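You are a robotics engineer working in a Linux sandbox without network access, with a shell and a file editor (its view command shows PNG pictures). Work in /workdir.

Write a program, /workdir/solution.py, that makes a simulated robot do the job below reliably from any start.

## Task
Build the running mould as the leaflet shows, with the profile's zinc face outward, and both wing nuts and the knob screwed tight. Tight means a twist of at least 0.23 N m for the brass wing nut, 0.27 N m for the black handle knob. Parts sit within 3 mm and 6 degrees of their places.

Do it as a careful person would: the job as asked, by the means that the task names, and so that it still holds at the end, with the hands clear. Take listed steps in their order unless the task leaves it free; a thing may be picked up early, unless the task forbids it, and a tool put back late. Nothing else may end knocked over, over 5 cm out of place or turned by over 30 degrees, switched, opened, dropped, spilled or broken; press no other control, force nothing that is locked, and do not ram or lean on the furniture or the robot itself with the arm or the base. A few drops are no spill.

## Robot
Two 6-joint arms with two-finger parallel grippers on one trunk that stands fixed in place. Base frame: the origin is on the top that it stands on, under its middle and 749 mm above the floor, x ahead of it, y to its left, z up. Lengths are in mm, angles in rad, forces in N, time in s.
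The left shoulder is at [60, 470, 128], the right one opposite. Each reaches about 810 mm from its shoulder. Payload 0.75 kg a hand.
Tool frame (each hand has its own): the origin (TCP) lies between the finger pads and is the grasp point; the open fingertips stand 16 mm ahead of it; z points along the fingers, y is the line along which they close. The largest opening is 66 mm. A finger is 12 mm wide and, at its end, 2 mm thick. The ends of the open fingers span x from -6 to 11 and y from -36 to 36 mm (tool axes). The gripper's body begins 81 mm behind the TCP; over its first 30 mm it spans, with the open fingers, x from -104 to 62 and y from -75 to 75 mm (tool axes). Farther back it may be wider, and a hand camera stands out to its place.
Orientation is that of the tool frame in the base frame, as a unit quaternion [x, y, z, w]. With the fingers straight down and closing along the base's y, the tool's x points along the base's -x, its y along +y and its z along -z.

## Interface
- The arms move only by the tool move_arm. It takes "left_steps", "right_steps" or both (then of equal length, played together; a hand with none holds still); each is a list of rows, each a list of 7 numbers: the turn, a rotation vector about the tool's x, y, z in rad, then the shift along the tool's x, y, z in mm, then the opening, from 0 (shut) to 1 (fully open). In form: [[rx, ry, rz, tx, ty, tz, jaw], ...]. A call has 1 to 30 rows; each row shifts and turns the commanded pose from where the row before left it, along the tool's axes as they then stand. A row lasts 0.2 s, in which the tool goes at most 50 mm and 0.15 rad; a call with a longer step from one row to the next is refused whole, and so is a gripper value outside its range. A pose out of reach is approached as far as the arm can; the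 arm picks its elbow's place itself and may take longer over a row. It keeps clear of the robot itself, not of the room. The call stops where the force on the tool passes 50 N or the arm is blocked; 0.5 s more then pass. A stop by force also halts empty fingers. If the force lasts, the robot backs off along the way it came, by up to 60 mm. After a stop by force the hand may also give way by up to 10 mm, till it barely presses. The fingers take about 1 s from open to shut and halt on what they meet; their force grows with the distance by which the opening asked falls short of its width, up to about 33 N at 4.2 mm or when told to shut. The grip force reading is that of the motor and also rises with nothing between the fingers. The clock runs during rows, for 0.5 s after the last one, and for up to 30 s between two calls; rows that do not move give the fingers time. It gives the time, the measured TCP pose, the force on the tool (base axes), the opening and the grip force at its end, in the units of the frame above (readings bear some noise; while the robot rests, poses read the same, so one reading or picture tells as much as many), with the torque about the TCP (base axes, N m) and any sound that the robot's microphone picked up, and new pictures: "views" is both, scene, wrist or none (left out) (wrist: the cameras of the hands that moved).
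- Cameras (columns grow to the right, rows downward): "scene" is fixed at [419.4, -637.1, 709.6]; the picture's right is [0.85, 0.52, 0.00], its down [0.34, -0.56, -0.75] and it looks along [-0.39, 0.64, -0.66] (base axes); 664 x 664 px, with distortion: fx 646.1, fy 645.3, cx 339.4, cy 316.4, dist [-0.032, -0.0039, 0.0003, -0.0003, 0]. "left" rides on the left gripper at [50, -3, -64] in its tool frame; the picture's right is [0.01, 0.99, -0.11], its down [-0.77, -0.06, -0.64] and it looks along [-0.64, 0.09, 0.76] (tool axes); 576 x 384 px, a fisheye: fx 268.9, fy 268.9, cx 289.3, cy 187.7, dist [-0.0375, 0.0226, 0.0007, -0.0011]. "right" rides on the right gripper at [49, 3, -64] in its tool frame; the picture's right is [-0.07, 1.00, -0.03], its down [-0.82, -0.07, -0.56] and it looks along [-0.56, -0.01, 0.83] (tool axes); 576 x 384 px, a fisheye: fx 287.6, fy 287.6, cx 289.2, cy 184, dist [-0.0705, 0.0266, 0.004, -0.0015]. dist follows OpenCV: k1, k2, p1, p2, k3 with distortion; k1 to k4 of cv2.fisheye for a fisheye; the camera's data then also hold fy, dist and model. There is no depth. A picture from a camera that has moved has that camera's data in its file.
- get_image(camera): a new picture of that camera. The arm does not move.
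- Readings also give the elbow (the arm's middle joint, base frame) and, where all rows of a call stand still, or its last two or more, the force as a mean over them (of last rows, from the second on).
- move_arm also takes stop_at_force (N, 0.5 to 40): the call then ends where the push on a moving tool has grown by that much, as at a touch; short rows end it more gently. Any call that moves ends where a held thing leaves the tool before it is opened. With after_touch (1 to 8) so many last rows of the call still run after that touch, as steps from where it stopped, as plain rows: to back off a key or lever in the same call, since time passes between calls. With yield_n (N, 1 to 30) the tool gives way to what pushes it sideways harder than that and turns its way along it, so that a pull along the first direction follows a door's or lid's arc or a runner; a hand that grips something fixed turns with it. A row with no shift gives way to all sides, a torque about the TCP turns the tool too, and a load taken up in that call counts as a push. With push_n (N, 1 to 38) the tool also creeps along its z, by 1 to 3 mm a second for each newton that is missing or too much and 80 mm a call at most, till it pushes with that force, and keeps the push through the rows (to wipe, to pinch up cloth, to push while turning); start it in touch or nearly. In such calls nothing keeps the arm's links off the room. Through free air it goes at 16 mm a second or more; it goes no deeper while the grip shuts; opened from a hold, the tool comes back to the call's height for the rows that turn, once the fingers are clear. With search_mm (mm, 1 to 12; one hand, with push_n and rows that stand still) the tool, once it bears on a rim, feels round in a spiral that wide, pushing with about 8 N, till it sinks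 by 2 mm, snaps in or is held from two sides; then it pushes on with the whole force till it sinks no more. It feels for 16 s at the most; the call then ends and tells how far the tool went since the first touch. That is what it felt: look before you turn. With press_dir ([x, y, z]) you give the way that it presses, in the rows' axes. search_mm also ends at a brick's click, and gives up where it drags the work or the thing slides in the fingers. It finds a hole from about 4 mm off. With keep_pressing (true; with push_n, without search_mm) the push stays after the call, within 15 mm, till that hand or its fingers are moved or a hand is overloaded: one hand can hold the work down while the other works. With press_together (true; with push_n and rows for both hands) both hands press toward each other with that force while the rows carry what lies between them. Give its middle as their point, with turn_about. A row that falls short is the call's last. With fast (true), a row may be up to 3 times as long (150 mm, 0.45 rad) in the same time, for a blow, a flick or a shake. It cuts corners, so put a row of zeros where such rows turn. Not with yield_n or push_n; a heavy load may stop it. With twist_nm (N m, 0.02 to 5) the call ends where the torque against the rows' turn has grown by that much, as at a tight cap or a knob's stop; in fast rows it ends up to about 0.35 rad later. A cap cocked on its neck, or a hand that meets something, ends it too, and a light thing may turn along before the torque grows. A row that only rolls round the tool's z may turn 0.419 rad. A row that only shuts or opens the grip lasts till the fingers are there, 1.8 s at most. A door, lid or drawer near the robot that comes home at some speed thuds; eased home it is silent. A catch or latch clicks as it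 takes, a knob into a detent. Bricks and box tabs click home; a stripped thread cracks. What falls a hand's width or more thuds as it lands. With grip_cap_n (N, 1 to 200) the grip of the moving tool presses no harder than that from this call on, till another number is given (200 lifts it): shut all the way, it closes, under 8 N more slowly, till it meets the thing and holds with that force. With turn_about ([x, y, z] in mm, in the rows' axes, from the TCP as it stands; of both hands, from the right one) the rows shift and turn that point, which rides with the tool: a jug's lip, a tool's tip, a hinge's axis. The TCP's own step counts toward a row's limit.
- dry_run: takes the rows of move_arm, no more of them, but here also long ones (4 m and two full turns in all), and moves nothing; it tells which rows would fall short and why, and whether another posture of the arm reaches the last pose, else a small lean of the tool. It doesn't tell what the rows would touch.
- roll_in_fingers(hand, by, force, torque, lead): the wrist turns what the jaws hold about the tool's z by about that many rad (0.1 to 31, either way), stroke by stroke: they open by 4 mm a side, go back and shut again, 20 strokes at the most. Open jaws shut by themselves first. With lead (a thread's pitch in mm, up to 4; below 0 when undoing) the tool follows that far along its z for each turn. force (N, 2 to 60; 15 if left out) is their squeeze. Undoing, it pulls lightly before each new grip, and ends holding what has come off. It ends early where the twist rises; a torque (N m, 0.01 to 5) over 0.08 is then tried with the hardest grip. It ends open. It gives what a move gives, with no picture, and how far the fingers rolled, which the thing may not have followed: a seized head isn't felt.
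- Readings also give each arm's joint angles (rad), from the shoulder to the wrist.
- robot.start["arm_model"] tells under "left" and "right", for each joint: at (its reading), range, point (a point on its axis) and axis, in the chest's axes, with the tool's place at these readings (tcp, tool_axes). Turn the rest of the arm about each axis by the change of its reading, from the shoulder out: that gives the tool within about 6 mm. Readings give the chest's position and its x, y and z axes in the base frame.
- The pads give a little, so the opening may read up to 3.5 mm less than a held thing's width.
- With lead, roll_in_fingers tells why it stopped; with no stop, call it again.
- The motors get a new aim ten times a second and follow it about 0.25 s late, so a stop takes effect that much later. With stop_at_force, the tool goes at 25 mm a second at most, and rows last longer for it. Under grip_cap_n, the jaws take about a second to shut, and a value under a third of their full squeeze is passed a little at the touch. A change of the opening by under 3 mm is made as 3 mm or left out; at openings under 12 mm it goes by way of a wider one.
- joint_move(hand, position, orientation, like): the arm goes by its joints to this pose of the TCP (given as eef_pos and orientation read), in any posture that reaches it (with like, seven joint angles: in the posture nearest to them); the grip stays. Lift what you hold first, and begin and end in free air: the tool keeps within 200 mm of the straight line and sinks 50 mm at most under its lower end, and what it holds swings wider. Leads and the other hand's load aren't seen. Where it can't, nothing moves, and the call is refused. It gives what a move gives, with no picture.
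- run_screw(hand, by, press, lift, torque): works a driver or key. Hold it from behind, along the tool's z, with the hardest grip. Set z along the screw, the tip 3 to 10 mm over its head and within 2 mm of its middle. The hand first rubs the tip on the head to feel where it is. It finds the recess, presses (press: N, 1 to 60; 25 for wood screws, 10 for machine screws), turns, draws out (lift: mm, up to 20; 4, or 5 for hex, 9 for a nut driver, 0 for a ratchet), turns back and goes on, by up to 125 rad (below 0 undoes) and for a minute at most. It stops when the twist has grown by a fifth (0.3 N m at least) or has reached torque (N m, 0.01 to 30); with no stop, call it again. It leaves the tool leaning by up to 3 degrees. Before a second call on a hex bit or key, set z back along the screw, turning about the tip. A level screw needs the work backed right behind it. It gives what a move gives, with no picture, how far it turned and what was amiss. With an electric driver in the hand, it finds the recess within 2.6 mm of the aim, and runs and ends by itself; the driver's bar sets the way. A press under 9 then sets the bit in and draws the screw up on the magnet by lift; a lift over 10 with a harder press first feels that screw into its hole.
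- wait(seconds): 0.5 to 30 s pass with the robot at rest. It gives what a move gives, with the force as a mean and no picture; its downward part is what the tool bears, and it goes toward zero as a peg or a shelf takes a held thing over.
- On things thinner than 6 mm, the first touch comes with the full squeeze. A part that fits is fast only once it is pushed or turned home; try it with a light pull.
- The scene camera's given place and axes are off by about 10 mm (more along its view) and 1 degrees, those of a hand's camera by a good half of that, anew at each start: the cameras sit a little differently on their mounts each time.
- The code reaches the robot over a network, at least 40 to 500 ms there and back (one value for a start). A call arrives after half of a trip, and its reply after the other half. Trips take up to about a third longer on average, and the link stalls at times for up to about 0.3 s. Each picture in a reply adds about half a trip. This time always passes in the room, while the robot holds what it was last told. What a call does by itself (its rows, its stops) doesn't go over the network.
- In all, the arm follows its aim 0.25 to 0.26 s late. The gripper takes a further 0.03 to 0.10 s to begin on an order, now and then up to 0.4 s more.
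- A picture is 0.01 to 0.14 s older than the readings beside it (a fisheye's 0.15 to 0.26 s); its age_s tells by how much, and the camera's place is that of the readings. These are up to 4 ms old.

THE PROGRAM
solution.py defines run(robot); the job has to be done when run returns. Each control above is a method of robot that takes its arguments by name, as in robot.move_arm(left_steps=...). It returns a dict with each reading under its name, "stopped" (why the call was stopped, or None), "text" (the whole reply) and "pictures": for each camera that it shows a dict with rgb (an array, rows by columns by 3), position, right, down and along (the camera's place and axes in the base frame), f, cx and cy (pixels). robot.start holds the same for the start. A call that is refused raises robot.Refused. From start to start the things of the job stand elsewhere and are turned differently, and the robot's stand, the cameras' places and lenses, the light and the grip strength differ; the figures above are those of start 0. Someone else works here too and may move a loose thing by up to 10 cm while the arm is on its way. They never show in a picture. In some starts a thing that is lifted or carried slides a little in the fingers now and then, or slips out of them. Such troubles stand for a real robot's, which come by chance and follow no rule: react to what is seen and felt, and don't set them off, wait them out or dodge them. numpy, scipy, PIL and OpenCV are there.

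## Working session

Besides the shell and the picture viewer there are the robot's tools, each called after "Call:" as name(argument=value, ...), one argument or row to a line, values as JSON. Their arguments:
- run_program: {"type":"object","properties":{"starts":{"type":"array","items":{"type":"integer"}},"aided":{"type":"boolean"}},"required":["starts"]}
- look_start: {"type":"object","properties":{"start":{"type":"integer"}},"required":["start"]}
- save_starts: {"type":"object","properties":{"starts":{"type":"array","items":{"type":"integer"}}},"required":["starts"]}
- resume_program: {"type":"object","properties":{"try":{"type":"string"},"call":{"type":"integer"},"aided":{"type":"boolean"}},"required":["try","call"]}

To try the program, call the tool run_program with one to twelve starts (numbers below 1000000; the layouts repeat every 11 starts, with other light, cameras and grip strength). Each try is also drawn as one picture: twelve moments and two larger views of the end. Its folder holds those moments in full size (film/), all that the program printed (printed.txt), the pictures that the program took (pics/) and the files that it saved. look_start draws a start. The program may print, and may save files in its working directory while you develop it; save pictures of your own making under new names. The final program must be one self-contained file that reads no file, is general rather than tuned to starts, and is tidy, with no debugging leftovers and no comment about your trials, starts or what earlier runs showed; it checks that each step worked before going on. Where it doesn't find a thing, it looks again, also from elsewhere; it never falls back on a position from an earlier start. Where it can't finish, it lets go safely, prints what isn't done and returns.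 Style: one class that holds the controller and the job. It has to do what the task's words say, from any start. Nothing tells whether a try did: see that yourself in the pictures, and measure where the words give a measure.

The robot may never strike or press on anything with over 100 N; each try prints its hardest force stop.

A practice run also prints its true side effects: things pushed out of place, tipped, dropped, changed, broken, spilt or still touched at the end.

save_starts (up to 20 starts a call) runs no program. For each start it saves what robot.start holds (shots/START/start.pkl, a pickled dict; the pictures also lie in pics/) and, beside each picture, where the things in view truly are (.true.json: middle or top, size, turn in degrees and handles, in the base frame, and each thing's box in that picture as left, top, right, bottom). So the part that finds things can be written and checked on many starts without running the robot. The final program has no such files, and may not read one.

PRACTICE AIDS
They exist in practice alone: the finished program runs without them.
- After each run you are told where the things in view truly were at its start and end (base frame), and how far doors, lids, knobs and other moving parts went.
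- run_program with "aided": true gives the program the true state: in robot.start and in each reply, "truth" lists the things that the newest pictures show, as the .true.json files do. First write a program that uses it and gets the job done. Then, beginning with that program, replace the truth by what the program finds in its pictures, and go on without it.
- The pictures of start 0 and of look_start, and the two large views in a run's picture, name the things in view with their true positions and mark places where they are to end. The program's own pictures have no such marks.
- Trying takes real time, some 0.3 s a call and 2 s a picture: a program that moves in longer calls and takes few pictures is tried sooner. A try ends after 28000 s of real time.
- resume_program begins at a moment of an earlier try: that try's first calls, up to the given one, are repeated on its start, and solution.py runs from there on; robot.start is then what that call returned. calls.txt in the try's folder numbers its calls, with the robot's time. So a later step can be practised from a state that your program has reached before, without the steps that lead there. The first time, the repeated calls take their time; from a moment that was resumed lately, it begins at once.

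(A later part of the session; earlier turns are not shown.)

View /workdir/dev/a.png

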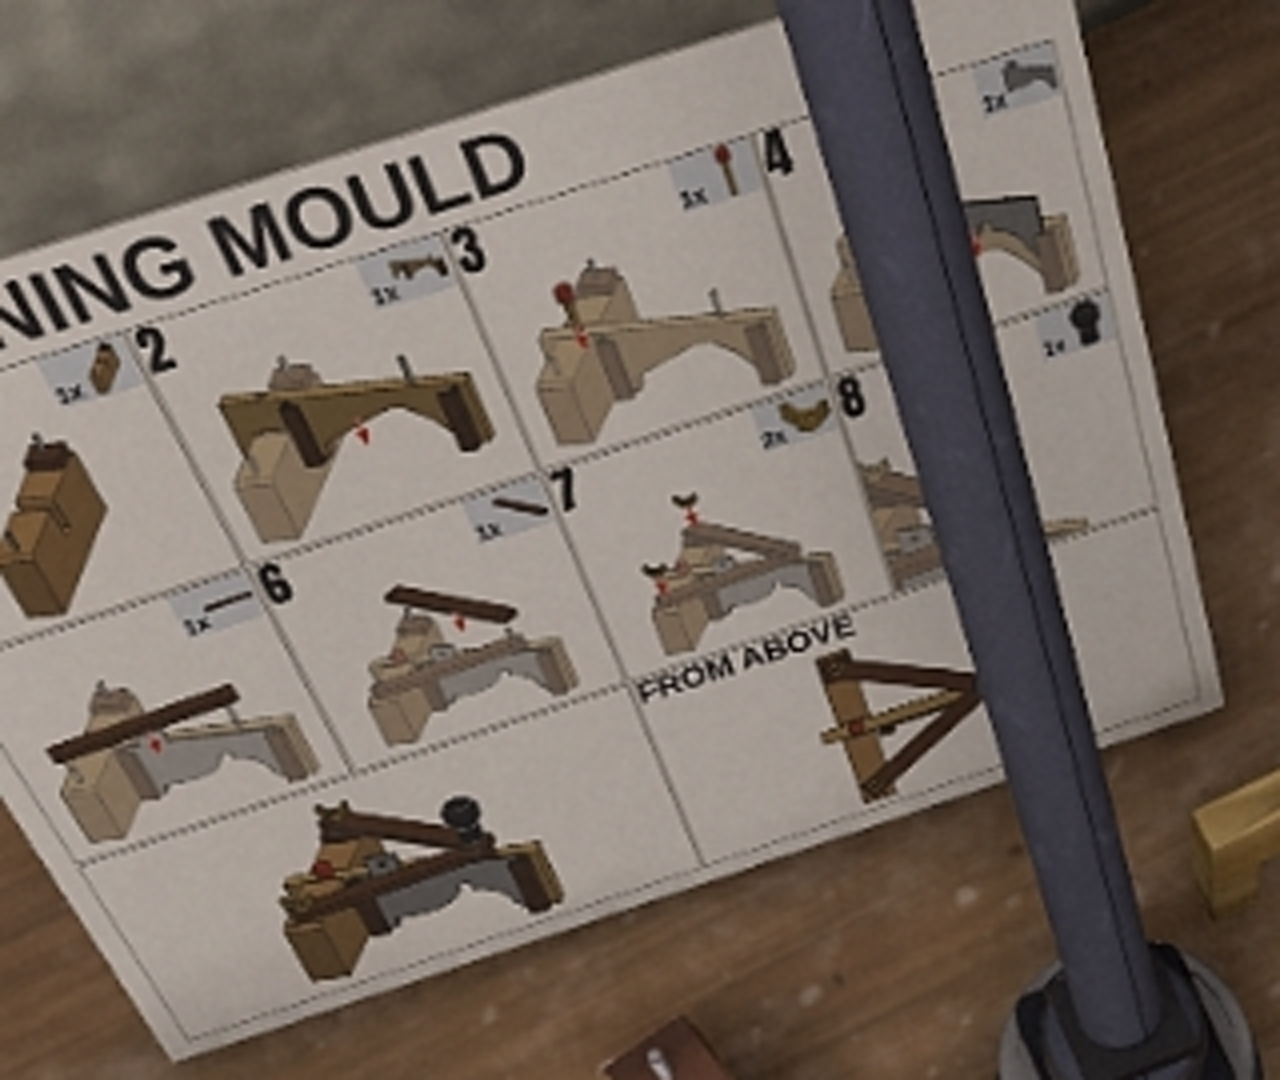

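View /workdir/dev/b.png

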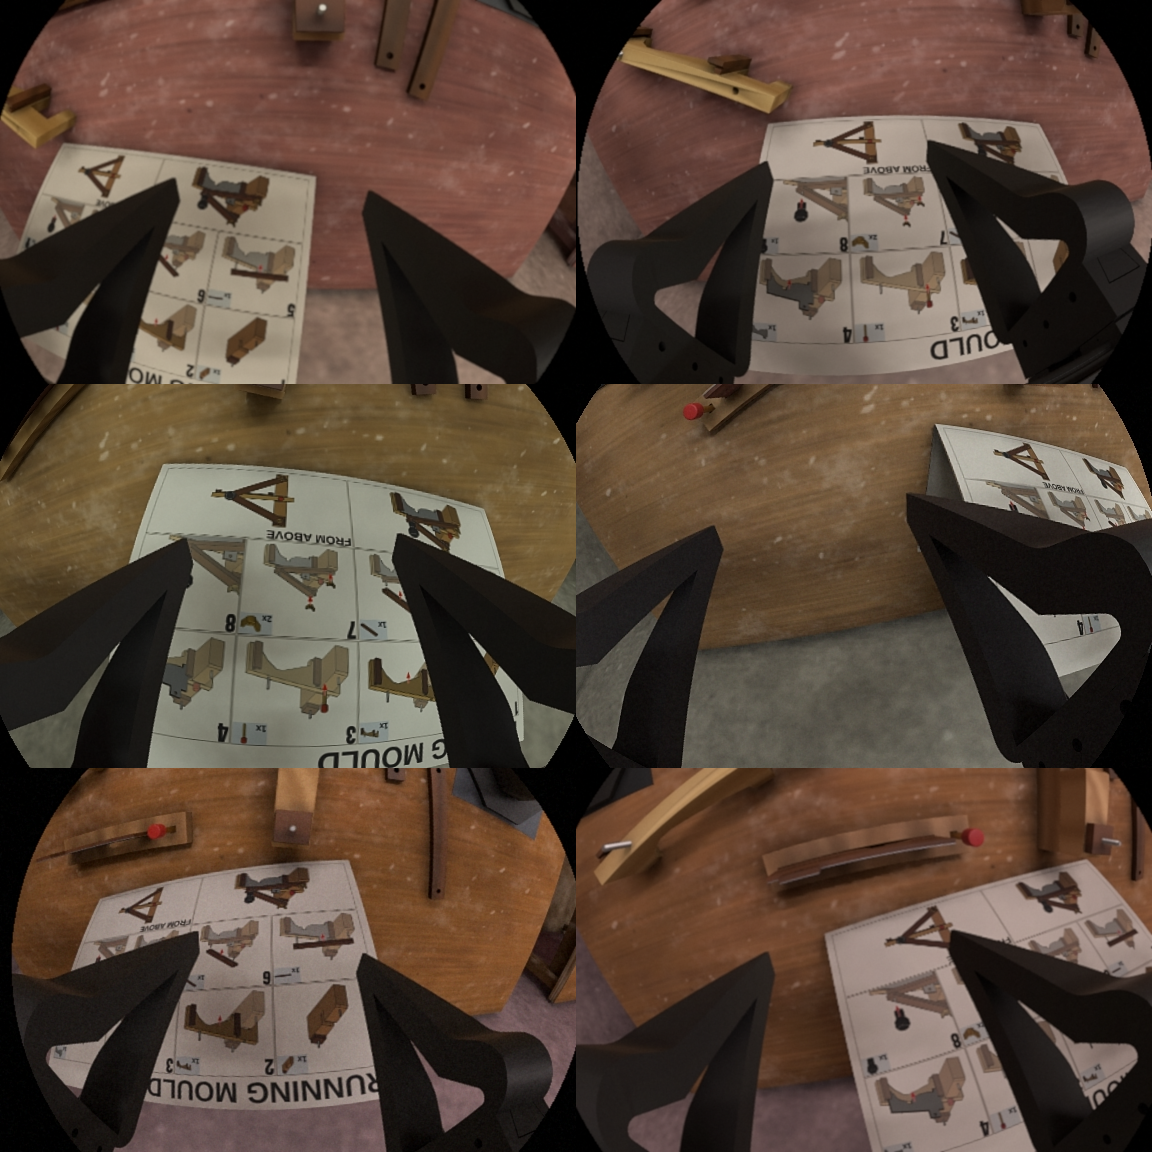

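```bash
cd /workdir
cat > dev/common.py <<'EOF'
import pickle, json, numpy as np, cv2
from PIL import Image
from scipy.spatial.transform import Rotation as Rot
np.set_printoptions(precision=2, suppress=True, linewidth=180)
def start(s): return pickle.load(open(f'/workdir/shots/{s}/start.pkl','rb'))
def camT(p):
    T=np.eye(4); R=np.array([p['right'],p['down'],p['along']]).T
    u,_,v=np.linalg.svd(R); T[:3,:3]=u@v; T[:3,3]=p['position']; return T
def proj_cam(p,X):
    X=np.asarray(X,float); d=p['dist']
    if p['model']=='fisheye':
        r=np.hypot(X[...,0],X[...,1])+1e-9; th=np.arctan2(r,X[...,2]); t2=th*th
        k=th*(1+t2*(d[0]+t2*(d[1]+t2*(d[2]+t2*d[3]))))/r
        return np.stack([p['cx']+p['f']*k*X[...,0],p['cy']+p['fy']*k*X[...,1]],-1)
    x=X[...,0]/X[...,2]; y=X[...,1]/X[...,2]; r2=x*x+y*y
    k=1+r2*(d[0]+r2*(d[1]+r2*d[4]))
    return np.stack([p['cx']+p['f']*(x*k+2*d[2]*x*y+d[3]*(r2+2*x*x)),p['cy']+p['fy']*(y*k+d[2]*(r2+2*y*y)+2*d[3]*x*y)],-1)
def proj(p,X,T=None):
    T=camT(p) if T is None else T
    return proj_cam(p,(np.asarray(X,float)-T[:3,3])@T[:3,:3])
def tile(ims,n,name):
    h=max(i.shape[0] for i in ims); w=max(i.shape[1] for i in ims)
    W=np.zeros((h*((len(ims)+n-1)//n),w*n,3),np.uint8)
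    for k,i in enumerate(ims):
        if i.ndim==2: i=np.dstack([i]*3)
        W[(k//n)*h:(k//n)*h+i.shape[0],(k%n)*w:(k%n)*w+i.shape[1]]=i
    Image.fromarray(W).save(name)
EOF
cd dev; python3 -c "
from common import *
def fk(m,q):
    T=np.eye(4)
    for i in range(7):
        a=np.array(m['axis'][i]); 
        if not a.any(): continue
        R=Rot.from_rotvec(a/np.linalg.norm(a)*(q[i]-m['at'][i])).as_matrix(); p=np.array(m['point'][i])
        E=np.eye(4);E[:3,:3]=R;E[:3,3]=p-R@p; T=T@E
    E=np.eye(4);E[:3,:3]=np.array(m['tool_axes']).T;E[:3,3]=m['tcp']
    return T@E
m=start(0)['arm_model']
for s in [0,1,2,5,9]:
    d=start(s)
    for h in ['left','right']:
        T=fk(m[h],d[h+'_joint angles']); print(s,h,T[:3,3]+[0,0,128]-d[h+'_eef_pos'], np.degrees((Rot.from_matrix(T[:3,:3])*Rot.from_quat(d[h+'_orientation']).inv()).as_rotvec()), d[h+'_eef_pos'])
for h in ['left','right']:
    print(fk(m[h],np.zeros(7)))
    mm=m[h]; T=np.eye(4)
    for i in range(7):
        a=np.array(mm['axis'][i]); 
        if not a.any(): continue
        p=np.array(mm['point'][i]); print(i,T[:3,:3]@p+T[:3,3],T[:3,:3]@a)
        R=Rot.from_rotvec(a/np.linalg.norm(a)*(0-mm['at'][i])).as_matrix()
        E=np.eye(4);E[:3,:3]=R;E[:3,3]=p-R@p; T=T@E
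for s in range(20):
    d=start(s); o=[]
    for h in ['left','right']:
        T=np.eye(4);T[:3,:3]=Rot.from_quat(d[h+'_orientation']).as_matrix();T[:3,3]=d[h+'_eef_pos']
        C=np.linalg.inv(T)@camT(d['pictures'][h]); o+=[C[:3,3],C[:3,2],d['pictures'][h]['f']]
    print(s,*o)
ims=[]
for s in [1,4,7,8]:
    p=start(s)['pictures']['scene']; im=p['rgb'].copy()
    for z in range(0,900,100):
        u=proj(p,[0,0,z]); cv2.circle(im,(int(u[0]),int(u[1])),2,(0,255,0),-1)
    for x in range(-400,601,100):
      for y in range(-700,701,100):
        u=proj(p,[x,y,-4]); cv2.circle(im,(int(u[0]),int(u[1])),1,(255,255,0) if x and y else (0,255,255),-1)
    ims.append(im)
tile(ims,2,'a.png')
"
```

```text
0 left [-0.31 -0.07 -0.16] [-0.03  0.03 -0.01] [303.4, 180.8, 237.5]
0 right [-0.17 -0.01 -0.31] [-0.01  0.06  0.11] [338.1, -94.8, 236.9]
1 left [-0.34 -0.2   0.57] [-0.03 -0.04 -0.01] [322.8, 143.6, 237.4]
1 right [ 0.31 -0.22 -0.86] [-0.05 -0.04 -0.1 ] [333.5, -111.7, 236.4]
2 left [-0.41 -0.05  0.29] [-0.04 -0.03  0.05] [313.1, 165.7, 242.4]
2 right [-0.5   0.17  0.74] [ 0.06 -0.    0.05] [342.9, -76.3, 241.2]
5 left [0.12 0.56 0.2 ] [ 0.02 -0.05  0.11] [304.1, 181.8, 276.0]
5 right [-0.06 -0.12 -0.5 ] [0.   0.04 0.04] [338.3, -94.6, 236.1]
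9 left [ 0.25  0.09 -0.33] [-0.02 -0.06 -0.01] [320.2, 270.3, 293.9]
9 right [-0.15  0.58  0.51] [ 0.01 -0.14  0.07] [396.1, -472.2, 286.6]
[[  1.     0.    -0.   119.42]
 [ -0.     1.    -0.   469.91]
 [  0.     0.     1.   799.73]
 [  0.     0.     0.     1.  ]]
0 [ 60. 470. -48.] [ 0.  0. -1.]
1 [ 60. 470.   0.] [-0.  1.  0.]
3 [119.54 469.95 300.  ] [-0.  1.  0.]
4 [119.45 469.96 500.01] [ 0.  0. -1.]
5 [119.5  470.   599.98] [-0.  1.  0.]
6 [119.52 469.96 704.71] [-0.  0. -1.]
[[   1.     -0.     -0.    119.49]
 [   0.      1.      0.   -469.94]
 [   0.     -0.      1.    799.75]
 [   0.      0.      0.      1.  ]]
0 [  60. -470.  -48.] [0. 0. 1.]
1 [  60. -470.    0.] [0. 1. 0.]
3 [ 119.53 -470.01  300.08] [0. 1. 0.]
4 [ 119.56 -469.95  500.06] [ 0. -0.  1.]
5 [ 119.56 -470.01  600.01] [-0.  1. -0.]
6 [ 119.55 -470.01  704.73] [0. 0. 1.]
0 [ 50.51  -2.95 -63.36] [-0.64  0.09  0.77] 268.9 [ 50.16   3.37 -63.96] [-0.56 -0.01  0.83] 287.6
1 [ 52.08  -0.18 -62.49] [-0.53  0.01  0.85] 252.0 [ 51.16   6.63 -63.33] [-0.61 -0.09  0.78] 263.9
2 [ 50.27  -1.47 -62.64] [-0.58  0.05  0.81] 267.8 [ 55.64   2.81 -68.68] [-0.62  0.02  0.78] 252.6
3 [ 53.49  -8.35 -65.93] [-0.56  0.03  0.83] 251.6 [ 51.38   5.65 -62.71] [-0.51 -0.01  0.86] 269.3
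4 [ 45.36  -3.41 -62.55] [-0.64 -0.02  0.77] 267.9 [ 47.88   5.99 -64.07] [-0.57  0.01  0.82] 266.8
5 [ 50.92   0.85 -65.49] [-0.64  0.03  0.77] 259.2 [ 56.56   1.3  -66.34] [-0.53  0.04  0.85] 249.2
6 [ 53.61  -6.53 -63.34] [-0.6  -0.02  0.8 ] 244.1 [ 47.87  -3.1  -67.59] [-0.64 -0.03  0.77] 275.1
7 [ 47.57   3.29 -64.12] [-0.62  0.05  0.79] 253.7 [ 47.67   8.44 -66.72] [-0.54 -0.07  0.84] 277.6
8 [ 55.27  -3.28 -63.5 ] [-0.55 -0.02  0.84] 251.9 [ 53.96   8.23 -66.41] [-0.55 -0.06  0.83] 273.1
9 [ 51.8   -0.77 -66.1 ] [-0.62  0.07  0.78] 259.6 [ 51.79  -1.1  -67.28] [-0.63 -0.09  0.77] 293.1
10 [ 51.11   2.59 -66.25] [-0.53  0.1   0.84] 251.4 [ 52.55   3.11 -68.73] [-0.53  0.03  0.85] 269.0
11 [ 48.56  -4.38 -61.42] [-0.63  0.04  0.78] 275.6 [ 54.02   7.21 -67.28] [-0.63  0.02  0.78] 270.9
12 [ 50.46  -9.2  -66.47] [-0.56  0.05  0.83] 280.0 [ 48.43  -2.88 -62.48] [-0.53 -0.1   0.84] 238.6
13 [ 52.    -5.02 -62.75] [-0.56 -0.01  0.83] 270.6 [ 46.6    3.51 -66.02] [-0.55 -0.09  0.83] 278.1
14 [ 55.68   1.52 -66.58] [-0.53  0.09  0.84] 255.7 [ 56.7    1.2  -68.47] [-0.56 -0.04  0.83] 280.3
15 [ 46.22   1.16 -62.86] [-0.58  0.01  0.82] 266.3 [ 54.01  -1.35 -68.43] [-0.56 -0.1   0.82] 266.0
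16 [ 47.34   3.9  -65.48] [-0.57  0.1   0.81] 275.8 [ 51.48   7.7  -64.95] [-0.59 -0.04  0.81] 260.7
17 [ 50.87  -1.79 -62.93] [-0.55  0.01  0.84] 261.1 [ 51.01  -2.14 -63.46] [-0.52 -0.08  0.85] 250.2
18 [ 54.82  -3.52 -66.81] [-0.5   0.05  0.86] 259.1 [ 53.4    3.23 -65.92] [-0.56 -0.09  0.82] 267.2
19 [ 47.67  -8.6  -65.5 ] [-0.61  0.08  0.79] 266.1 [ 47.22   3.16 -67.41] [-0.6  -0.04  0.8 ] 266.8
```

View /workdir/dev/a.png

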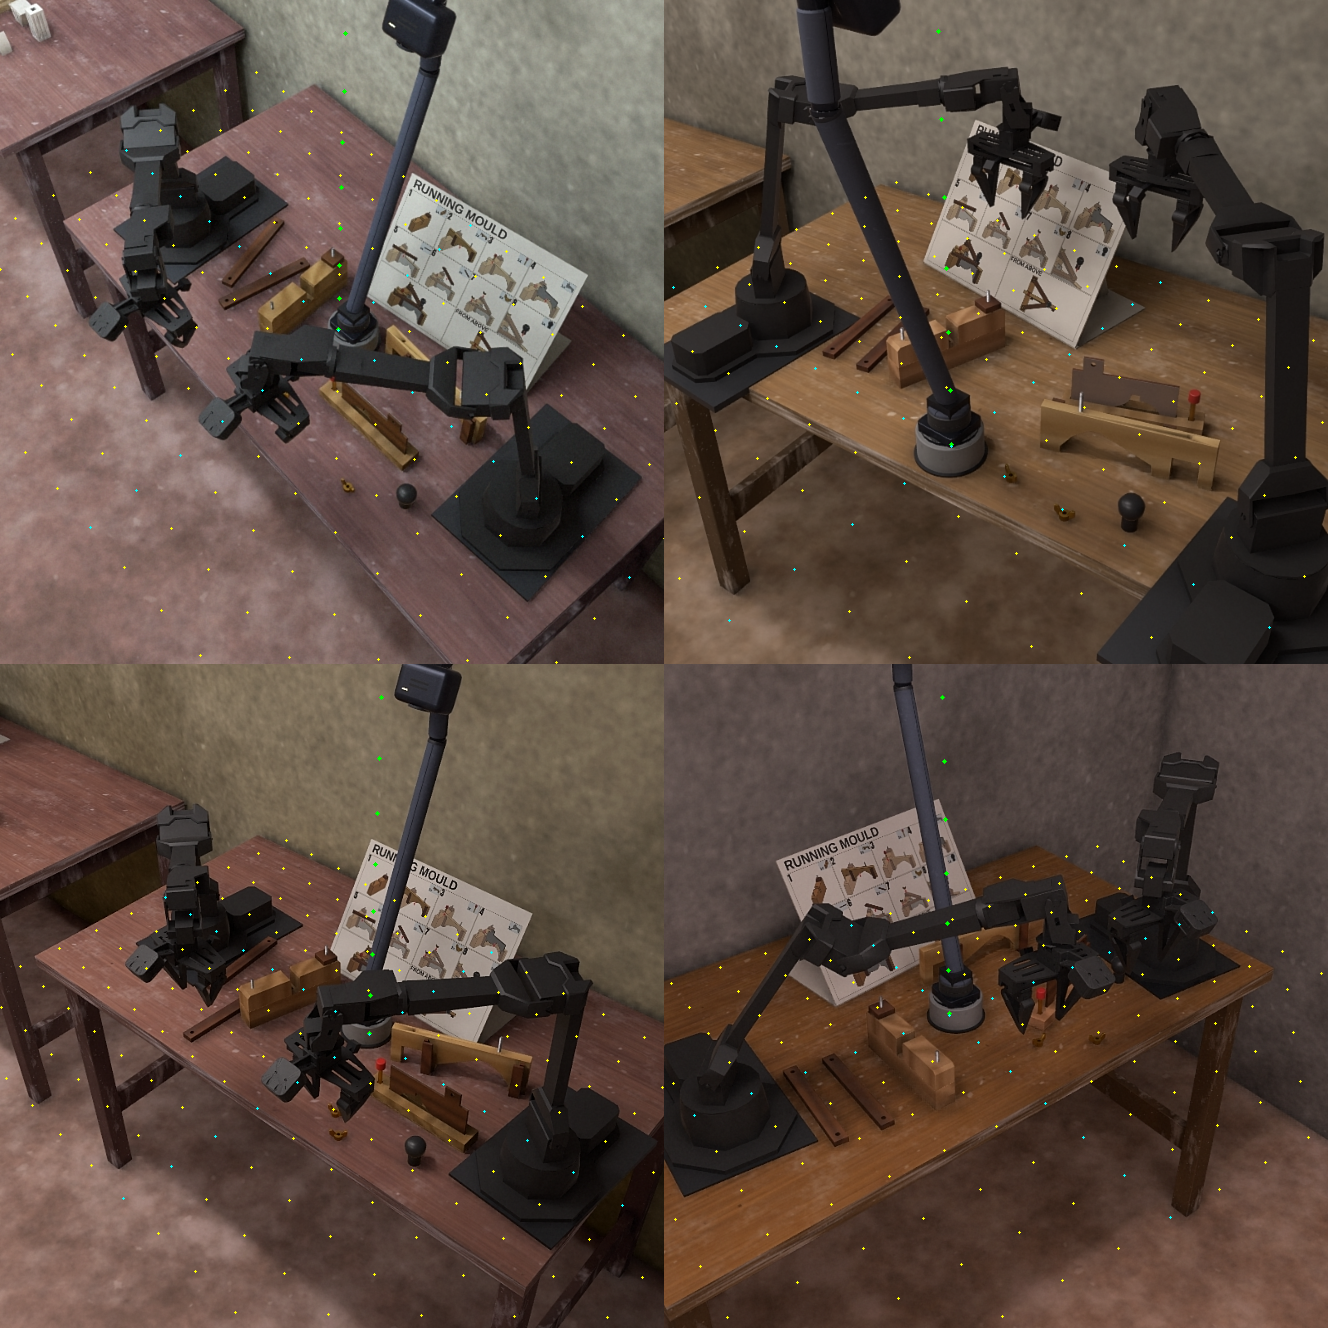

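```bash
cd /workdir; cat > solution.py <<'EOF'
import numpy as np, os, sys, pickle, time
from scipy.spatial.transform import Rotation as Rot
np.set_printoptions(precision=2, suppress=True, linewidth=200)
def pose(r,h):
    T=np.eye(4);T[:3,:3]=Rot.from_quat(r[h+'_orientation']).as_matrix();T[:3,3]=r[h+'_eef_pos'];return T
def run(robot):
    print(os.getcwd(), os.path.exists('/workdir/dev/common.py'), os.cpu_count(), [a for a in dir(robot) if a[0]!='_'])
    t=time.time(); a=np.random.rand(1500,1500); a@a; print('mm',time.time()-t)
    h='left'
    cmd=pose(robot.start,h)
    def mv(rows,tag,**k):
        nonlocal cmd
        t=time.time()
        r=robot.move_arm(left_steps=rows,**k)
        for w in rows:
            E=np.eye(4);E[:3,:3]=Rot.from_rotvec(w[:3]).as_matrix();E[:3,3]=w[3:6];cmd=cmd@E
        T=pose(r,h)
        print(tag,'t',r['t'],'pos',T[:3,3],'err',T[:3,3]-cmd[:3,3],np.degrees(Rot.from_matrix(T[:3,:3]@cmd[:3,:3].T).as_rotvec()),'F',r[h+'_ft_force'],r[h+'_ft_torque'],r[h+'_joint angles'],r['stopped'],'%.2f'%(time.time()-t))
        return r
    Z=[0,0,0,0,0,0,1]
    for i in range(3): r=mv([Z],'zero')
    print(r['text'], r.keys())
    for ax in (3,4,5):
        for sg in (1,-1):
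            for i in range(5):
                w=list(Z);w[ax]=sg*1.0; mv([w],f'ax{ax} {sg}')
    for sg in (1,-1):
        for i in range(4):
            w=list(Z);w[1]=sg*0.01; mv([w],f'ry {sg}')
    mv([[0,0,0,30,0,0,1]]*4,'x120'); mv([Z],'zero'); mv([Z],'zero')
    mv([[0,0,0,0,0,-20,1]]*3,'up'); mv([Z],'zero')
    mv([[0,0,0,0,0,20,1]]*3,'down'); mv([Z],'zero')
    mv([[0,0,0,0,-30,0,1]]*4,'y'); mv([Z],'zero')
    mv([[0,0,0,0,30,0,1]]*4,'y'); mv([Z],'zero')
    r=mv([[0,0.1,0,10,0,0,1]]*5,'ry+x',views='wrist'); mv([Z],'zero')
    print(r['text'])
    t=time.time(); r=robot.get_image(camera='left'); print(time.time()-t, r['text'], r.keys())
    r=robot.dry_run(left_steps=[[0,0,0,0,-500,0,1]]); print(r['text'], r.keys())
    r=robot.joint_move(hand='left',position=[250,150,250],orientation=[0,1,0,0]); print(r['text'])
    cmd=np.eye(4);cmd[:3,:3]=Rot.from_quat([0,1,0,0]).as_matrix();cmd[:3,3]=[250,150,250]
    mv([Z],'zero');mv([Z],'zero')
    for j in (0.5,0.2,0.1,0):
        r=mv([[0,0,0,0,0,0,j]],'jaw',views='wrist'); print(r['left_finger_gap'],r['left_grip_force'])
    print(r.get('truth'))
    r=robot.wait(seconds=1); print(r['text'])
EOF
```

```text
(no output)
```

Call:
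run_program(
  starts=[10],
  aided=true,
)

```text
start 10: the program ran to its end; ended at 75 s after 64 calls; force stops 0; side effects: none; picture: runs/003_start10/film.png
truly, at the start (base frame, mm): slotted beech slipper middle [190.0, 134.0, 59.0], turned -88.0 degrees; notched pine stock middle [210.0, -280.0, 60.0], turned -71.0 degrees; zinc profile plate middle [299.0, -130.0, 56.0], turned 96.0 degrees; red-headed locking pin middle [287.0, -21.0, 41.0], turned -84.0 degrees; dark wooden brace middle [75.0, 245.0, 6.0], turned 11.0 degrees; dark wooden brace middle [234.0, 351.0, 6.0], turned 15.0 degrees; brass wing nut middle [106.0, -183.0, 9.0], turned -116.0 degrees; brass wing nut middle [67.0, -98.0, 9.0], turned -103.0 degrees; black handle knob middle [113.0, -295.0, 27.0], turned -41.0 degrees; slotted wooden block middle [298.0, -115.0, 12.0], turned -84.0 degrees; leaflet middle [445.0, 41.0, 129.0], turned -78.0 degrees
truly, at the end (base frame, mm): slotted beech slipper middle [190.0, 134.0, 59.0], turned -88.0 degrees; notched pine stock middle [210.0, -280.0, 60.0], turned -71.0 degrees; zinc profile plate middle [299.0, -130.0, 56.0], turned 96.0 degrees; red-headed locking pin middle [287.0, -21.0, 41.0], turned -84.0 degrees; dark wooden brace middle [75.0, 245.0, 6.0], turned 11.0 degrees; dark wooden brace middle [234.0, 351.0, 6.0], turned 15.0 degrees; brass wing nut middle [106.0, -183.0, 9.0], turned -116.0 degrees; brass wing nut middle [67.0, -98.0, 9.0], turned -103.0 degrees; black handle knob middle [113.0, -295.0, 27.0], turned -41.0 degrees; slotted wooden block middle [298.0, -115.0, 12.0], turned -84.0 degrees; leaflet middle [445.0, 41.0, 129.0], turned -78.0 degrees
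.4] [1.26 0.8  0.11] F [3.2, -7.4, 2.2] [-0.03, -0.07, 0.06] [1.038, 0.068, 0.0, 1.447, 0.002, 1.653, 1.038] None 1.28
0.0 25.9
[{'name': 'slotted beech slipper', 'centre': [190.0, 134.0, 59.0], 'size': [40.0, 220.0, 120.0], 'yaw': -88.0, 'tilt': 0, 'foot_top_z': [0.0, 119.0]}, {'name': 'notched pine stock', 'centre': [210.0, -280.0, 60.0], 'size': [268.0, 32.0, 121.0], 'yaw': -71.0, 'tilt': 0, 'foot_top_z': [0.0, 120.0]}, {'name': 'zinc profile plate', 'centre': [299.0, -130.0, 56.0], 'size': [171.0, 5.0, 106.0], 'yaw': 96.0, 'tilt': 0, 'foot_top_z': [4.0, 109.0]}, {'name': 'red-headed locking pin', 'centre': [287.0, -21.0, 41.0], 'size': [18.0, 18.0, 74.0], 'yaw': -84.0, 'tilt': 0, 'foot_top_z': [4.0, 77.0]}, {'name': 'dark wooden brace', 'centre': [75.0, 245.0, 6.0], 'size': [215.0, 26.0, 12.0], 'yaw': 11.0, 'tilt': 0, 'foot_top_z': [0.0, 12.0]}, {'name': 'dark wooden brace', 'centre': [234.0, 351.0, 6.0], 'size': [215.0, 26.0, 12.0], 'yaw': 15.0, 'tilt': 0, 'foot_top_z': [0.0, 12.0]}, {'name': 'brass wing nut', 'centre': [106.0, -183.0, 9.0], 'size': [32.0, 16.0, 19.0], 'yaw': -116.0, 'tilt': 0, 'foot_top_z': [0.0, 19.0]}, {'name': 'brass wing nut', 'centre': [67.0, -98.0, 9.0], 'size': [32.0, 16.0, 19.0], 'yaw': -103.0, 'tilt': 0, 'foot_top_z': [0.0, 19.0]}, {'name': 'black handle knob', 'centre': [113.0, -295.0, 27.0], 'size': [38.0, 38.0, 55.0], 'yaw': -41.0, 'tilt': 0, 'foot_top_z': [0.0, 55.0]}, {'name': 'slotted wooden block', 'centre': [298.0, -115.0, 12.0], 'size': [230.0, 44.0, 24.0], 'yaw': -84.0, 'tilt': 0, 'foot_top_z': [0.0, 24.0]}, {'name': 'leaflet', 'centre': [445.0, 41.0, 129.0], 'size': [409.0, 188.0, 259.0], 'yaw': -78.0, 'tilt': 0, 'foot_top_z': [0.0, 258.0]}]
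t: 75.1
left_eef_pos: [249.6, 147.8, 240.6]
left_orientation: [-0.001, 1.0, 0.011, -0.007]
left_ft_force: [4.5, -7.2, 2.3]
left_mean force: [3.58, -7.4, 2.11]
left_ft_torque: [-0.07, -0.06, 0.06]
left_finger_gap: 0.0
left_grip_force: 26.0
left_joint angles: [1.038, 0.068, 0.0, 1.447, 0.002, 1.653, 1.038]
left_elbow: [99.9, 401.0, 422.9]
right_eef_pos: [322.2, -142.0, 244.3]
right_orientation: [-0.003, 1.0, -0.009, -0.007]
right_ft_force: [-1.0, -1.8, -1.0]
right_mean force: [-1.88, -2.33, -1.5]
right_ft_torque: [0.05, -0.08, -0.04]
right_finger_gap: 66.0
right_grip_force: 0.1
right_joint angles: [0.897, 0.232, 0.0, 1.213, 0.002, 1.721, 0.888]
right_elbow: [138.9, -371.0, 405.9]
chest position: [-0.0, -0.1, 127.9]
chest axes: [[1.0, 0.0, 0.0], [0.0, 1.0, 0.0], [0.0, 0.0, 1.0]]
```

```bash
cd /workdir/runs/003_start10; ls . pics film; grep -v -E "^(right_|chest|left_(elbow|ft|joint|grip|finger))" printed.txt | cut -c1-170 | head -110; head -5 calls.txt
```

```text
.:
calls.txt
film
film.png
pics
printed.txt
solution.py

film:
00_0s.png
01_5s.png
02_16s.png
03_22s.png
04_27s.png
05_38s.png
06_44s.png
07_54s.png
08_59s.png
09_65s.png
10_75s.png
11_75s.png

pics:
000_left.json
000_left.png
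000_right.json
000_right.png
000_scene.json
000_scene.png
064_left.json
064_left.png
066_left.json
066_left.png
072_left.json
072_left.png
073_left.json
073_left.png
075_left.json
075_left.png
076_left.json
076_left.png
/workdir/runs/003_start10 True 2 ['Refused', 'start']
mm 0.13008403778076172
zero t 1.0 pos [326.8 133.8 280.2] err [-0.4 -0.5 -0.2] [-0.23  0.12 -0.11] F [1.5, -2.4, 2.0] [0.15, 0.02, 0.06] [0.899, 0.298, 0.0, 0.993, 0.003, 1.871, 0.892] None 0.5
zero t 2.1 pos [326.8 133.8 280.2] err [-0.4 -0.5 -0.2] [-0.23  0.12 -0.11] F [0.9, -3.5, 1.9] [0.14, 0.05, 0.05] [0.899, 0.298, 0.0, 0.993, 0.003, 1.871, 0.892] None 0.4
zero t 3.2 pos [326.8 133.8 280.2] err [-0.4 -0.5 -0.2] [-0.23  0.12 -0.11] F [1.0, -3.0, 2.3] [0.1, -0.01, 0.07] [0.899, 0.298, 0.0, 0.993, 0.003, 1.871, 0.892] None 0.4
t: 3.2
left_eef_pos: [326.8, 133.8, 280.2]
left_orientation: [0.004, 1.0, 0.007, -0.007]
left_mean force: [1.86, -2.66, 1.78]
left joints allow a turn about the tool's z of: [3.84, -2.094]
ax3 1 t 4.3 pos [327.1 133.9 280.1] err [ 0.9  -0.41 -0.31] [-0.23  0.12 -0.11] F [1.7, -1.7, 1.0] [-0.07, -0.05, 0.02] [0.899, 0.298, 0.0, 0.993, 0.002, 1.869, 0.892] No
ax3 1 t 5.4 pos [327.4 134.4 280.4] err [ 2.2   0.09 -0.02] [ 0.11 -0.   -0.  ] F [0.5, 0.5, -0.1] [-0.1, -0.02, -0.09] [0.899, 0.298, 0.0, 0.993, -0.002, 1.873, 0.892] N
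ax3 1 t 6.5 pos [327.1 134.3 280.1] err [ 2.9  -0.02 -0.34] [0.11 0.11 0.  ] F [6.0, -6.1, 5.9] [0.07, 0.08, -0.1] [0.899, 0.298, 0.0, 0.995, -0.002, 1.873, 0.892] None 0
ax3 1 t 7.5 pos [326.2 133.8 278.9] err [ 3.   -0.52 -1.55] [0.23 0.23 0.  ] F [6.5, -7.9, 4.7] [0.07, 0.11, -0.19] [0.902, 0.298, 0.0, 0.998, -0.002, 1.871, 0.894] None 
ax3 1 t 8.8 pos [325.9 134.1 276.9] err [ 3.7  -0.23 -3.56] [ 0.34  0.34 -0.11] F [9.0, -8.6, 6.4] [0.08, 0.12, -0.13] [0.902, 0.298, 0.0, 1.005, -0.002, 1.869, 0.894] No
ax3 -1 t 9.9 pos [325.9 134.1 276.9] err [ 2.7  -0.22 -3.55] [ 0.34  0.34 -0.11] F [4.1, -4.6, 1.8] [-0.04, 0.03, -0.09] [0.902, 0.298, 0.0, 1.005, -0.002, 1.869, 0.894] 
ax3 -1 t 10.9 pos [325.9 134.1 276.9] err [ 1.7  -0.22 -3.54] [ 0.34  0.34 -0.11] F [3.8, -4.0, 1.4] [-0.09, 0.02, -0.1] [0.902, 0.298, 0.0, 1.005, -0.002, 1.869, 0.894] 
ax3 -1 t 12.0 pos [325.8 134.3 276.9] err [ 0.6  -0.01 -3.52] [ 0.46  0.46 -0.11] F [-1.9, 3.3, -4.9] [-0.1, -0.06, -0.02] [0.902, 0.298, 0.0, 1.005, -0.002, 1.871, 0.894
ax3 -1 t 13.1 pos [325.8 134.3 276.9] err [-0.4  -0.01 -3.51] [ 0.46  0.46 -0.11] F [-3.1, 3.2, -5.5] [-0.1, -0.02, -0.01] [0.902, 0.298, 0.0, 1.005, -0.002, 1.871, 0.894
ax3 -1 t 14.2 pos [325.9 134.  278.2] err [-1.3 -0.3 -2.2] [0.23 0.34 0.  ] F [-4.7, 5.0, -6.4] [-0.15, -0.03, 0.05] [0.902, 0.298, 0.0, 1.0, -0.002, 1.873, 0.894] None 0
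ax4 1 t 15.4 pos [325.9 134.  278.2] err [-1.31 -1.3  -2.22] [0.23 0.34 0.  ] F [-2.1, 3.2, -4.1] [-0.08, -0.01, 0.03] [0.902, 0.298, 0.0, 1.0, -0.002, 1.873, 0.894] None
ax4 1 t 16.4 pos [325.9 134.  278.2] err [-1.31 -2.3  -2.24] [0.23 0.34 0.  ] F [1.3, -2.2, 0.5] [-0.08, 0.01, 0.13] [0.902, 0.298, 0.0, 1.0, -0.002, 1.873, 0.894] None 0
ax4 1 t 17.5 pos [326.3 134.7 278.1] err [-0.92 -2.6  -2.35] [0.23 0.34 0.  ] F [4.3, -7.7, 4.5] [0.06, 0.15, 0.1] [0.901, 0.298, 0.0, 1.0, -0.002, 1.873, 0.892] None 0.6
ax4 1 t 18.6 pos [326.4 134.8 278.1] err [-0.82 -3.5  -2.37] [0.23 0.34 0.  ] F [4.0, -7.0, 4.4] [0.07, 0.1, 0.11] [0.901, 0.298, 0.0, 1.0, -0.002, 1.873, 0.892] None 0.5
ax4 1 t 19.6 pos [327.2 135.4 276.4] err [-0.03 -3.9  -4.09] [ 0.46  0.46 -0.11] F [7.8, -9.7, 5.6] [0.06, 0.12, 0.09] [0.897, 0.298, 0.0, 1.007, -0.002, 1.869, 0.888] No
ax4 -1 t 20.8 pos [327.1 135.6 275.7] err [-0.12 -2.7  -4.77] [ 0.46  0.46 -0.11] F [4.3, -6.5, 2.6] [-0.05, 0.01, 0.04] [0.897, 0.298, 0.0, 1.011, -0.002, 1.868, 0.888] 
ax4 -1 t 21.9 pos [327.  135.7 275.7] err [-0.22 -1.6  -4.75] [ 0.46  0.46 -0.11] F [-0.6, 0.1, -1.9] [-0.1, -0.04, 0.02] [0.897, 0.298, 0.0, 1.011, -0.002, 1.868, 0.888]
ax4 -1 t 22.9 pos [326.9 135.9 275.8] err [-0.31 -0.4  -4.64] [ 0.57  0.57 -0.11] F [-2.7, 3.6, -6.0] [-0.07, -0.04, 0.02] [0.897, 0.298, 0.0, 1.011, -0.002, 1.869, 0.888
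ax4 -1 t 24.0 pos [327.1 135.5 277.3] err [-0.11  0.2  -3.12] [0.34 0.34 0.  ] F [-3.7, 4.8, -6.2] [-0.14, -0.01, 0.01] [0.897, 0.298, 0.0, 1.005, -0.002, 1.871, 0.888] N
ax4 -1 t 25.1 pos [327.3 135.5 278.1] err [ 0.1  1.2 -2.3] [0.34 0.34 0.  ] F [-3.9, 6.0, -5.5] [-0.1, -0.02, -0.05] [0.897, 0.298, 0.0, 1.002, -0.002, 1.873, 0.888] None
ax5 1 t 26.2 pos [327.5 135.3 278.1] err [ 0.31  0.98 -1.3 ] [0.23 0.34 0.  ] F [-1.2, 1.4, -1.3] [0.04, 0.15, -0.04] [0.897, 0.298, 0.0, 1.002, -0.002, 1.871, 0.888] Non
ax5 1 t 27.3 pos [327.5 135.  278. ] err [ 0.32  0.66 -0.4 ] [ 0.23  0.11 -0.11] F [1.9, -1.4, 1.4] [0.07, 0.1, -0.07] [0.897, 0.298, 0.0, 1.002, -0.002, 1.868, 0.888] No
ax5 1 t 28.3 pos [327.9 134.5 277.5] err [0.74 0.15 0.1 ] [ 0.11  0.12 -0.11] F [4.8, -5.7, 5.5] [0.05, 0.1, -0.09] [0.897, 0.298, 0.0, 1.004, -0.002, 1.864, 0.888] None 
ax5 1 t 29.5 pos [328.1 134.3 277.5] err [ 0.95 -0.07  1.1 ] [0. 0. 0.] F [3.5, -4.9, 4.1] [0.09, 0.13, -0.06] [0.897, 0.298, 0.0, 1.004, -0.002, 1.862, 0.888] None 0.53
ax5 1 t 30.6 pos [328.2 134.1 274.8] err [ 1.06 -0.29 -0.6 ] [ 0.11  0.12 -0.11] F [6.1, -7.1, 5.5] [0.07, 0.13, -0.05] [0.897, 0.298, 0.0, 1.012, -0.002, 1.857, 0.888] N
ax5 -1 t 31.7 pos [328.1 134.2 274.8] err [ 0.95 -0.17 -1.6 ] [ 0.11  0.23 -0.11] F [-0.4, 1.1, -1.2] [-0.1, -0.04, -0.06] [0.897, 0.298, 0.0, 1.012, -0.002, 1.857, 0.888
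ax5 -1 t 32.8 pos [327.7 134.9 274.6] err [ 0.54  0.55 -2.8 ] [ 0.34  0.34 -0.11] F [-3.3, 5.1, -5.2] [-0.08, -0.03, -0.06] [0.897, 0.298, 0.0, 1.012, -0.002, 1.861, 0.88
ax5 -1 t 33.9 pos [327.4 135.2 274.7] err [ 0.22  0.86 -3.7 ] [ 0.46  0.46 -0.11] F [-1.6, 3.6, -4.4] [-0.15, -0.05, -0.06] [0.897, 0.298, 0.0, 1.012, -0.002, 1.864, 0.88
ax5 -1 t 35.0 pos [327.3 135.3 276.9] err [ 0.11  0.98 -2.5 ] [0.34 0.34 0.  ] F [-4.3, 7.4, -5.7] [-0.13, -0.05, -0.05] [0.897, 0.298, 0.0, 1.005, -0.002, 1.868, 0.888] 
ax5 -1 t 36.1 pos [327.2 135.4 278.7] err [ 0.   1.1 -1.7] [0.23 0.23 0.  ] F [-5.5, 5.7, -5.5] [-0.12, -0.03, -0.01] [0.897, 0.298, 0.0, 0.998, -0.002, 1.873, 0.888] Non
ry 1 t 37.2 pos [326.6 135.3 279.1] err [-0.6  1.  -1.3] [ 0.11 -0.11 -0.12] F [-4.8, 5.8, -5.8] [-0.05, -0.08, 0.04] [0.897, 0.298, 0.0, 0.998, 0.002, 1.874, 0.888] None
ry 1 t 38.3 pos [324.1 134.7 281.5] err [-3.1  0.4  1.1] [ 0.11  0.   -0.24] F [-7.5, 9.2, -7.9] [-0.06, -0.13, 0.07] [0.897, 0.302, 0.0, 0.983, 0.014, 1.892, 0.888] None
ry 1 t 39.3 pos [324.6 134.  280.8] err [-2.6 -0.3  0.4] [-0.01  0.12 -0.36] F [-7.3, 8.7, -6.9] [-0.06, -0.09, -0.03] [0.894, 0.311, 0.0, 0.974, 0.024, 1.899, 0.888] Non
ry 1 t 40.4 pos [324.6 133.9 280.8] err [-2.6 -0.4  0.4] [-0.02 -0.34 -0.37] F [-5.9, 6.8, -5.9] [0.0, -0.13, -0.02] [0.894, 0.311, 0.0, 0.974, 0.024, 1.901, 0.888] None 
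ry -1 t 41.6 pos [325.  134.3 280.8] err [-2.2  0.   0.4] [-0.01  0.23 -0.24] F [-7.8, 8.3, -6.1] [-0.06, -0.1, 0.02] [0.892, 0.311, 0.0, 0.974, 0.024, 1.901, 0.888] None
ry -1 t 42.6 pos [326.  134.1 280.9] err [-1.2 -0.2  0.5] [-0.12  0.46 -0.23] F [0.0, -0.7, -1.0] [0.02, 0.1, 0.05] [0.892, 0.311, 0.0, 0.974, 0.023, 1.895, 0.888] None 0
ry -1 t 43.7 pos [328.8 134.2 279.5] err [ 1.6 -0.1 -0.9] [ 0.11  0.23 -0.  ] F [5.6, -7.1, 5.1] [0.07, 0.11, 0.0] [0.892, 0.311, 0.0, 0.977, 0.01, 1.885, 0.888] None 0.4
ry -1 t 44.8 pos [330.7 134.1 275.8] err [ 3.5 -0.2 -4.6] [0.12 0.34 0.23] F [9.0, -9.8, 6.3] [0.03, 0.07, -0.04] [0.892, 0.309, 0.0, 0.993, 0.0, 1.868, 0.888] None 0.80
x120 t 46.6 pos [209.5 133.7 278.5] err [ 2.29 -1.31 -3.35] [ 0.23 -0.11 -0.12] F [4.3, -8.7, 4.4] [0.12, 0.03, -0.08] [1.152, 0.063, 0.0, 1.326, 0.002, 1.778, 1.141] Non
zero t 47.6 pos [209.4 134.  278.4] err [ 2.19 -1.01 -3.45] [ 0.23 -0.12 -0.  ] F [4.2, -8.8, 4.6] [0.11, 0.01, -0.12] [1.152, 0.061, 0.0, 1.328, 0.002, 1.778, 1.145] Non
zero t 48.8 pos [209.4 134.  278.4] err [ 2.19 -1.01 -3.45] [ 0.23 -0.12 -0.  ] F [5.0, -8.8, 4.4] [0.06, 0.03, -0.1] [1.152, 0.061, 0.0, 1.328, 0.002, 1.778, 1.145] None
up t 50.3 pos [207.7 136.8 341.5] err [-0.23  2.88 -0.33] [-0.12 -0.34 -0.12] F [-2.8, 9.6, -6.4] [-0.02, -0.05, -0.11] [1.154, 0.117, 0.0, 1.033, 0.002, 2.009, 1.147] No
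zero t 51.3 pos [207.8 136.8 341.9] err [-0.13  2.88  0.07] [-0.   -0.23 -0.12] F [-2.8, 8.3, -8.2] [-0.08, -0.05, -0.11] [1.154, 0.119, 0.0, 1.03, 0.002, 2.012, 1.147] N
down t 52.8 pos [209.3 133.9 280.1] err [ 2.09 -1.11 -1.75] [ 0.34 -0.   -0.  ] F [4.6, -8.8, 5.2] [0.04, 0.0, -0.1] [1.152, 0.065, 0.0, 1.318, 0.002, 1.787, 1.147] None 
zero t 53.9 pos [209.3 134.  279.6] err [ 2.09 -1.01 -2.25] [ 0.34 -0.   -0.  ] F [4.8, -8.4, 4.6] [0.08, 0.03, -0.09] [1.152, 0.063, 0.0, 1.321, 0.002, 1.784, 1.147] Non
y t 55.6 pos [207.2  16.9 279.6] err [ 0.72  1.87 -0.09] [ 0.23 -0.34 -0.  ] F [-3.4, 14.3, -7.6] [0.0, -0.07, -0.09] [1.257, 0.562, 0.0, 0.564, 0.0, 2.039, 1.25] None 1.
zero t 56.7 pos [207.4  16.5 280.2] err [0.92 1.47 0.51] [ 0.23 -0.34 -0.  ] F [-3.5, 15.2, -9.3] [-0.13, -0.05, -0.07] [1.257, 0.567, 0.0, 0.552, 0.0, 2.044, 1.25] None 
y t 58.4 pos [205.9 131.8 279.8] err [-1.31 -3.21 -2.05] [ 0.34 -0.12  0.23] F [3.5, -9.4, 5.4] [0.05, 0.07, 0.1] [1.162, 0.063, 0.0, 1.319, 0.002, 1.784, 1.161] None 0.8
zero t 59.4 pos [205.5 132.8 278.9] err [-1.71 -2.21 -2.95] [ 0.34 -0.12  0.23] F [2.8, -9.2, 5.1] [0.09, 0.05, 0.15] [1.162, 0.061, 0.0, 1.326, 0.002, 1.782, 1.159] None
ry+x t 61.2 pos [157.4 136.4 293.2] err [-1.42  1.28  0.94] [-0.51 -0.98 -0.39] F [-2.1, 4.0, -2.0] [-0.08, -0.09, -0.01] [1.052, 0.108, 0.0, 1.297, 0.456, 1.97, 1.173] N
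zero t 62.5 pos [156.7 135.9 293.8] err [-2.12  0.78  1.54] [-0.62 -0.84 -0.36] F [-3.2, 4.3, -2.2] [-0.09, -0.11, 0.02] [1.052, 0.108, 0.0, 1.297, 0.459, 1.97, 1.173] No
t: 61.2
left_eef_pos: [157.4, 136.4, 293.2]
left_orientation: [0.005, 0.97, 0.006, -0.245]
left joints allow a turn about the tool's z of: [4.189, -1.745]
1.0298197269439697 taken dict_keys(['stopped', 'text', 'taken', 'truth', 'pictures'])
left hand would fall short: row 1 (row 1: joint 5 at its end (1 is at the shoulder); short by 379.0 mm and 0.0 rad; no clear posture reaches the last pose from here) dict
t: 65.0
left_eef_pos: [249.0, 147.3, 240.6]
left_orientation: [0.0, 1.0, 0.011, -0.008]
zero t 66.1 pos [249.5 147.6 240.4] err [-0.5 -2.4 -9.6] [1.26 0.8  0.  ] F [4.8, -8.8, 3.6] [0.07, 0.11, 0.11] [1.038, 0.068, 0.0, 1.447, 0.002, 1.653, 1.038] None 0.74
zero t 67.2 pos [249.5 147.6 240.4] err [-0.5 -2.4 -9.6] [1.26 0.8  0.  ] F [3.9, -8.5, 4.6] [0.03, 0.12, 0.08] [1.038, 0.068, 0.0, 1.447, 0.002, 1.653, 1.038] None 0.46
jaw t 68.7 pos [249.6 147.8 240.6] err [-0.4 -2.2 -9.4] [1.26 0.8  0.11] F [3.0, -7.9, 1.6] [-0.08, -0.07, 0.13] [1.038, 0.068, 0.0, 1.447, 0.002, 1.653, 1.038] None 1.29
32.9 0.0
jaw t 70.1 pos [249.6 147.8 240.6] err [-0.4 -2.2 -9.4] [1.26 0.8  0.11] F [3.1, -7.6, 2.4] [-0.05, -0.05, 0.11] [1.038, 0.068, 0.0, 1.447, 0.002, 1.653, 1.038] None 1.28
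13.0 0.1
jaw t 71.5 pos [249.6 147.8 240.6] err [-0.4 -2.2 -9.4] [1.26 0.8  0.11] F [3.2, -6.5, 2.4] [-0.07, -0.07, 0.1] [1.038, 0.068, 0.0, 1.447, 0.002, 1.653, 1.038] None 1.25
5.9 0.3
jaw t 73.0 pos [249.6 147.8 240.6] err [-0.4 -2.2 -9.4] [1.26 0.8  0.11] F [3.2, -7.4, 2.2] [-0.03, -0.07, 0.06] [1.038, 0.068, 0.0, 1.447, 0.002, 1.653, 1.038] None 1.28
0.0 25.9
[{'name': 'slotted beech slipper', 'centre': [190.0, 134.0, 59.0], 'size': [40.0, 220.0, 120.0], 'yaw': -88.0, 'tilt': 0, 'foot_top_z': [0.0, 119.0]}, {'name': 'notched p
t: 75.1
left_eef_pos: [249.6, 147.8, 240.6]
left_orientation: [-0.001, 1.0, 0.011, -0.007]
left_mean force: [3.58, -7.4, 2.11]
1 1.0 s move_arm
2 2.1 s move_arm
3 3.2 s move_arm
4 4.3 s move_arm
5 5.4 s move_arm
```

```bash
cd /workdir/dev
python3 -c "
from common import *
tile([np.array(Image.open(f'../runs/003_start10/pics/{n}_left.png').convert('RGB')) for n in ['064','072','073','076']],2,'a.png')"; grep -n -A22 "^t: 3.2" ../runs/003_start10/printed.txt | tail -8 | cut -c1-700
```

```text
21-right_finger_gap: 66.0
22-right_grip_force: 0.0
23-right_joint angles: [0.897, 0.232, 0.0, 1.213, 0.002, 1.719, 0.888]
24-right_elbow: [138.9, -371.0, 405.9]
25-left joints allow a turn about the tool's z of: [3.84, -2.094]
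26-chest position: [-0.0, -0.1, 127.9]
27-chest axes: [[1.0, 0.0, 0.0], [0.0, 1.0, 0.0], [0.0, 0.0, 1.0]] dict_keys(['stopped', 'text', 't', 'left_eef_pos', 'left_orientation', 'left_ft_force', 'left_mean force', 'left_ft_torque', 'left_finger_gap', 'left_grip_force', 'left_joint angles', 'left_elbow', 'right_eef_pos', 'right_orientation', 'right_ft_force', 'right_mean force', 'right_ft_torque', 'right_finger_gap', 'right_grip_force', 'right_joint angles', 'right_elbow', "left joints allow a turn about the tool's z of", 'chest position', 'chest axes', 'truth', 'pictures'])
28-ax3 1 t 4.3 pos [327.1 133.9 280.1] err [ 0.9  -0.41 -0.31] [-0.23  0.12 -0.11] F [1.7, -1.7, 1.0] [-0.07, -0.05, 0.02] [0.899, 0.298, 0.0, 0.993, 0.002, 1.869, 0.892] None 0.52
```

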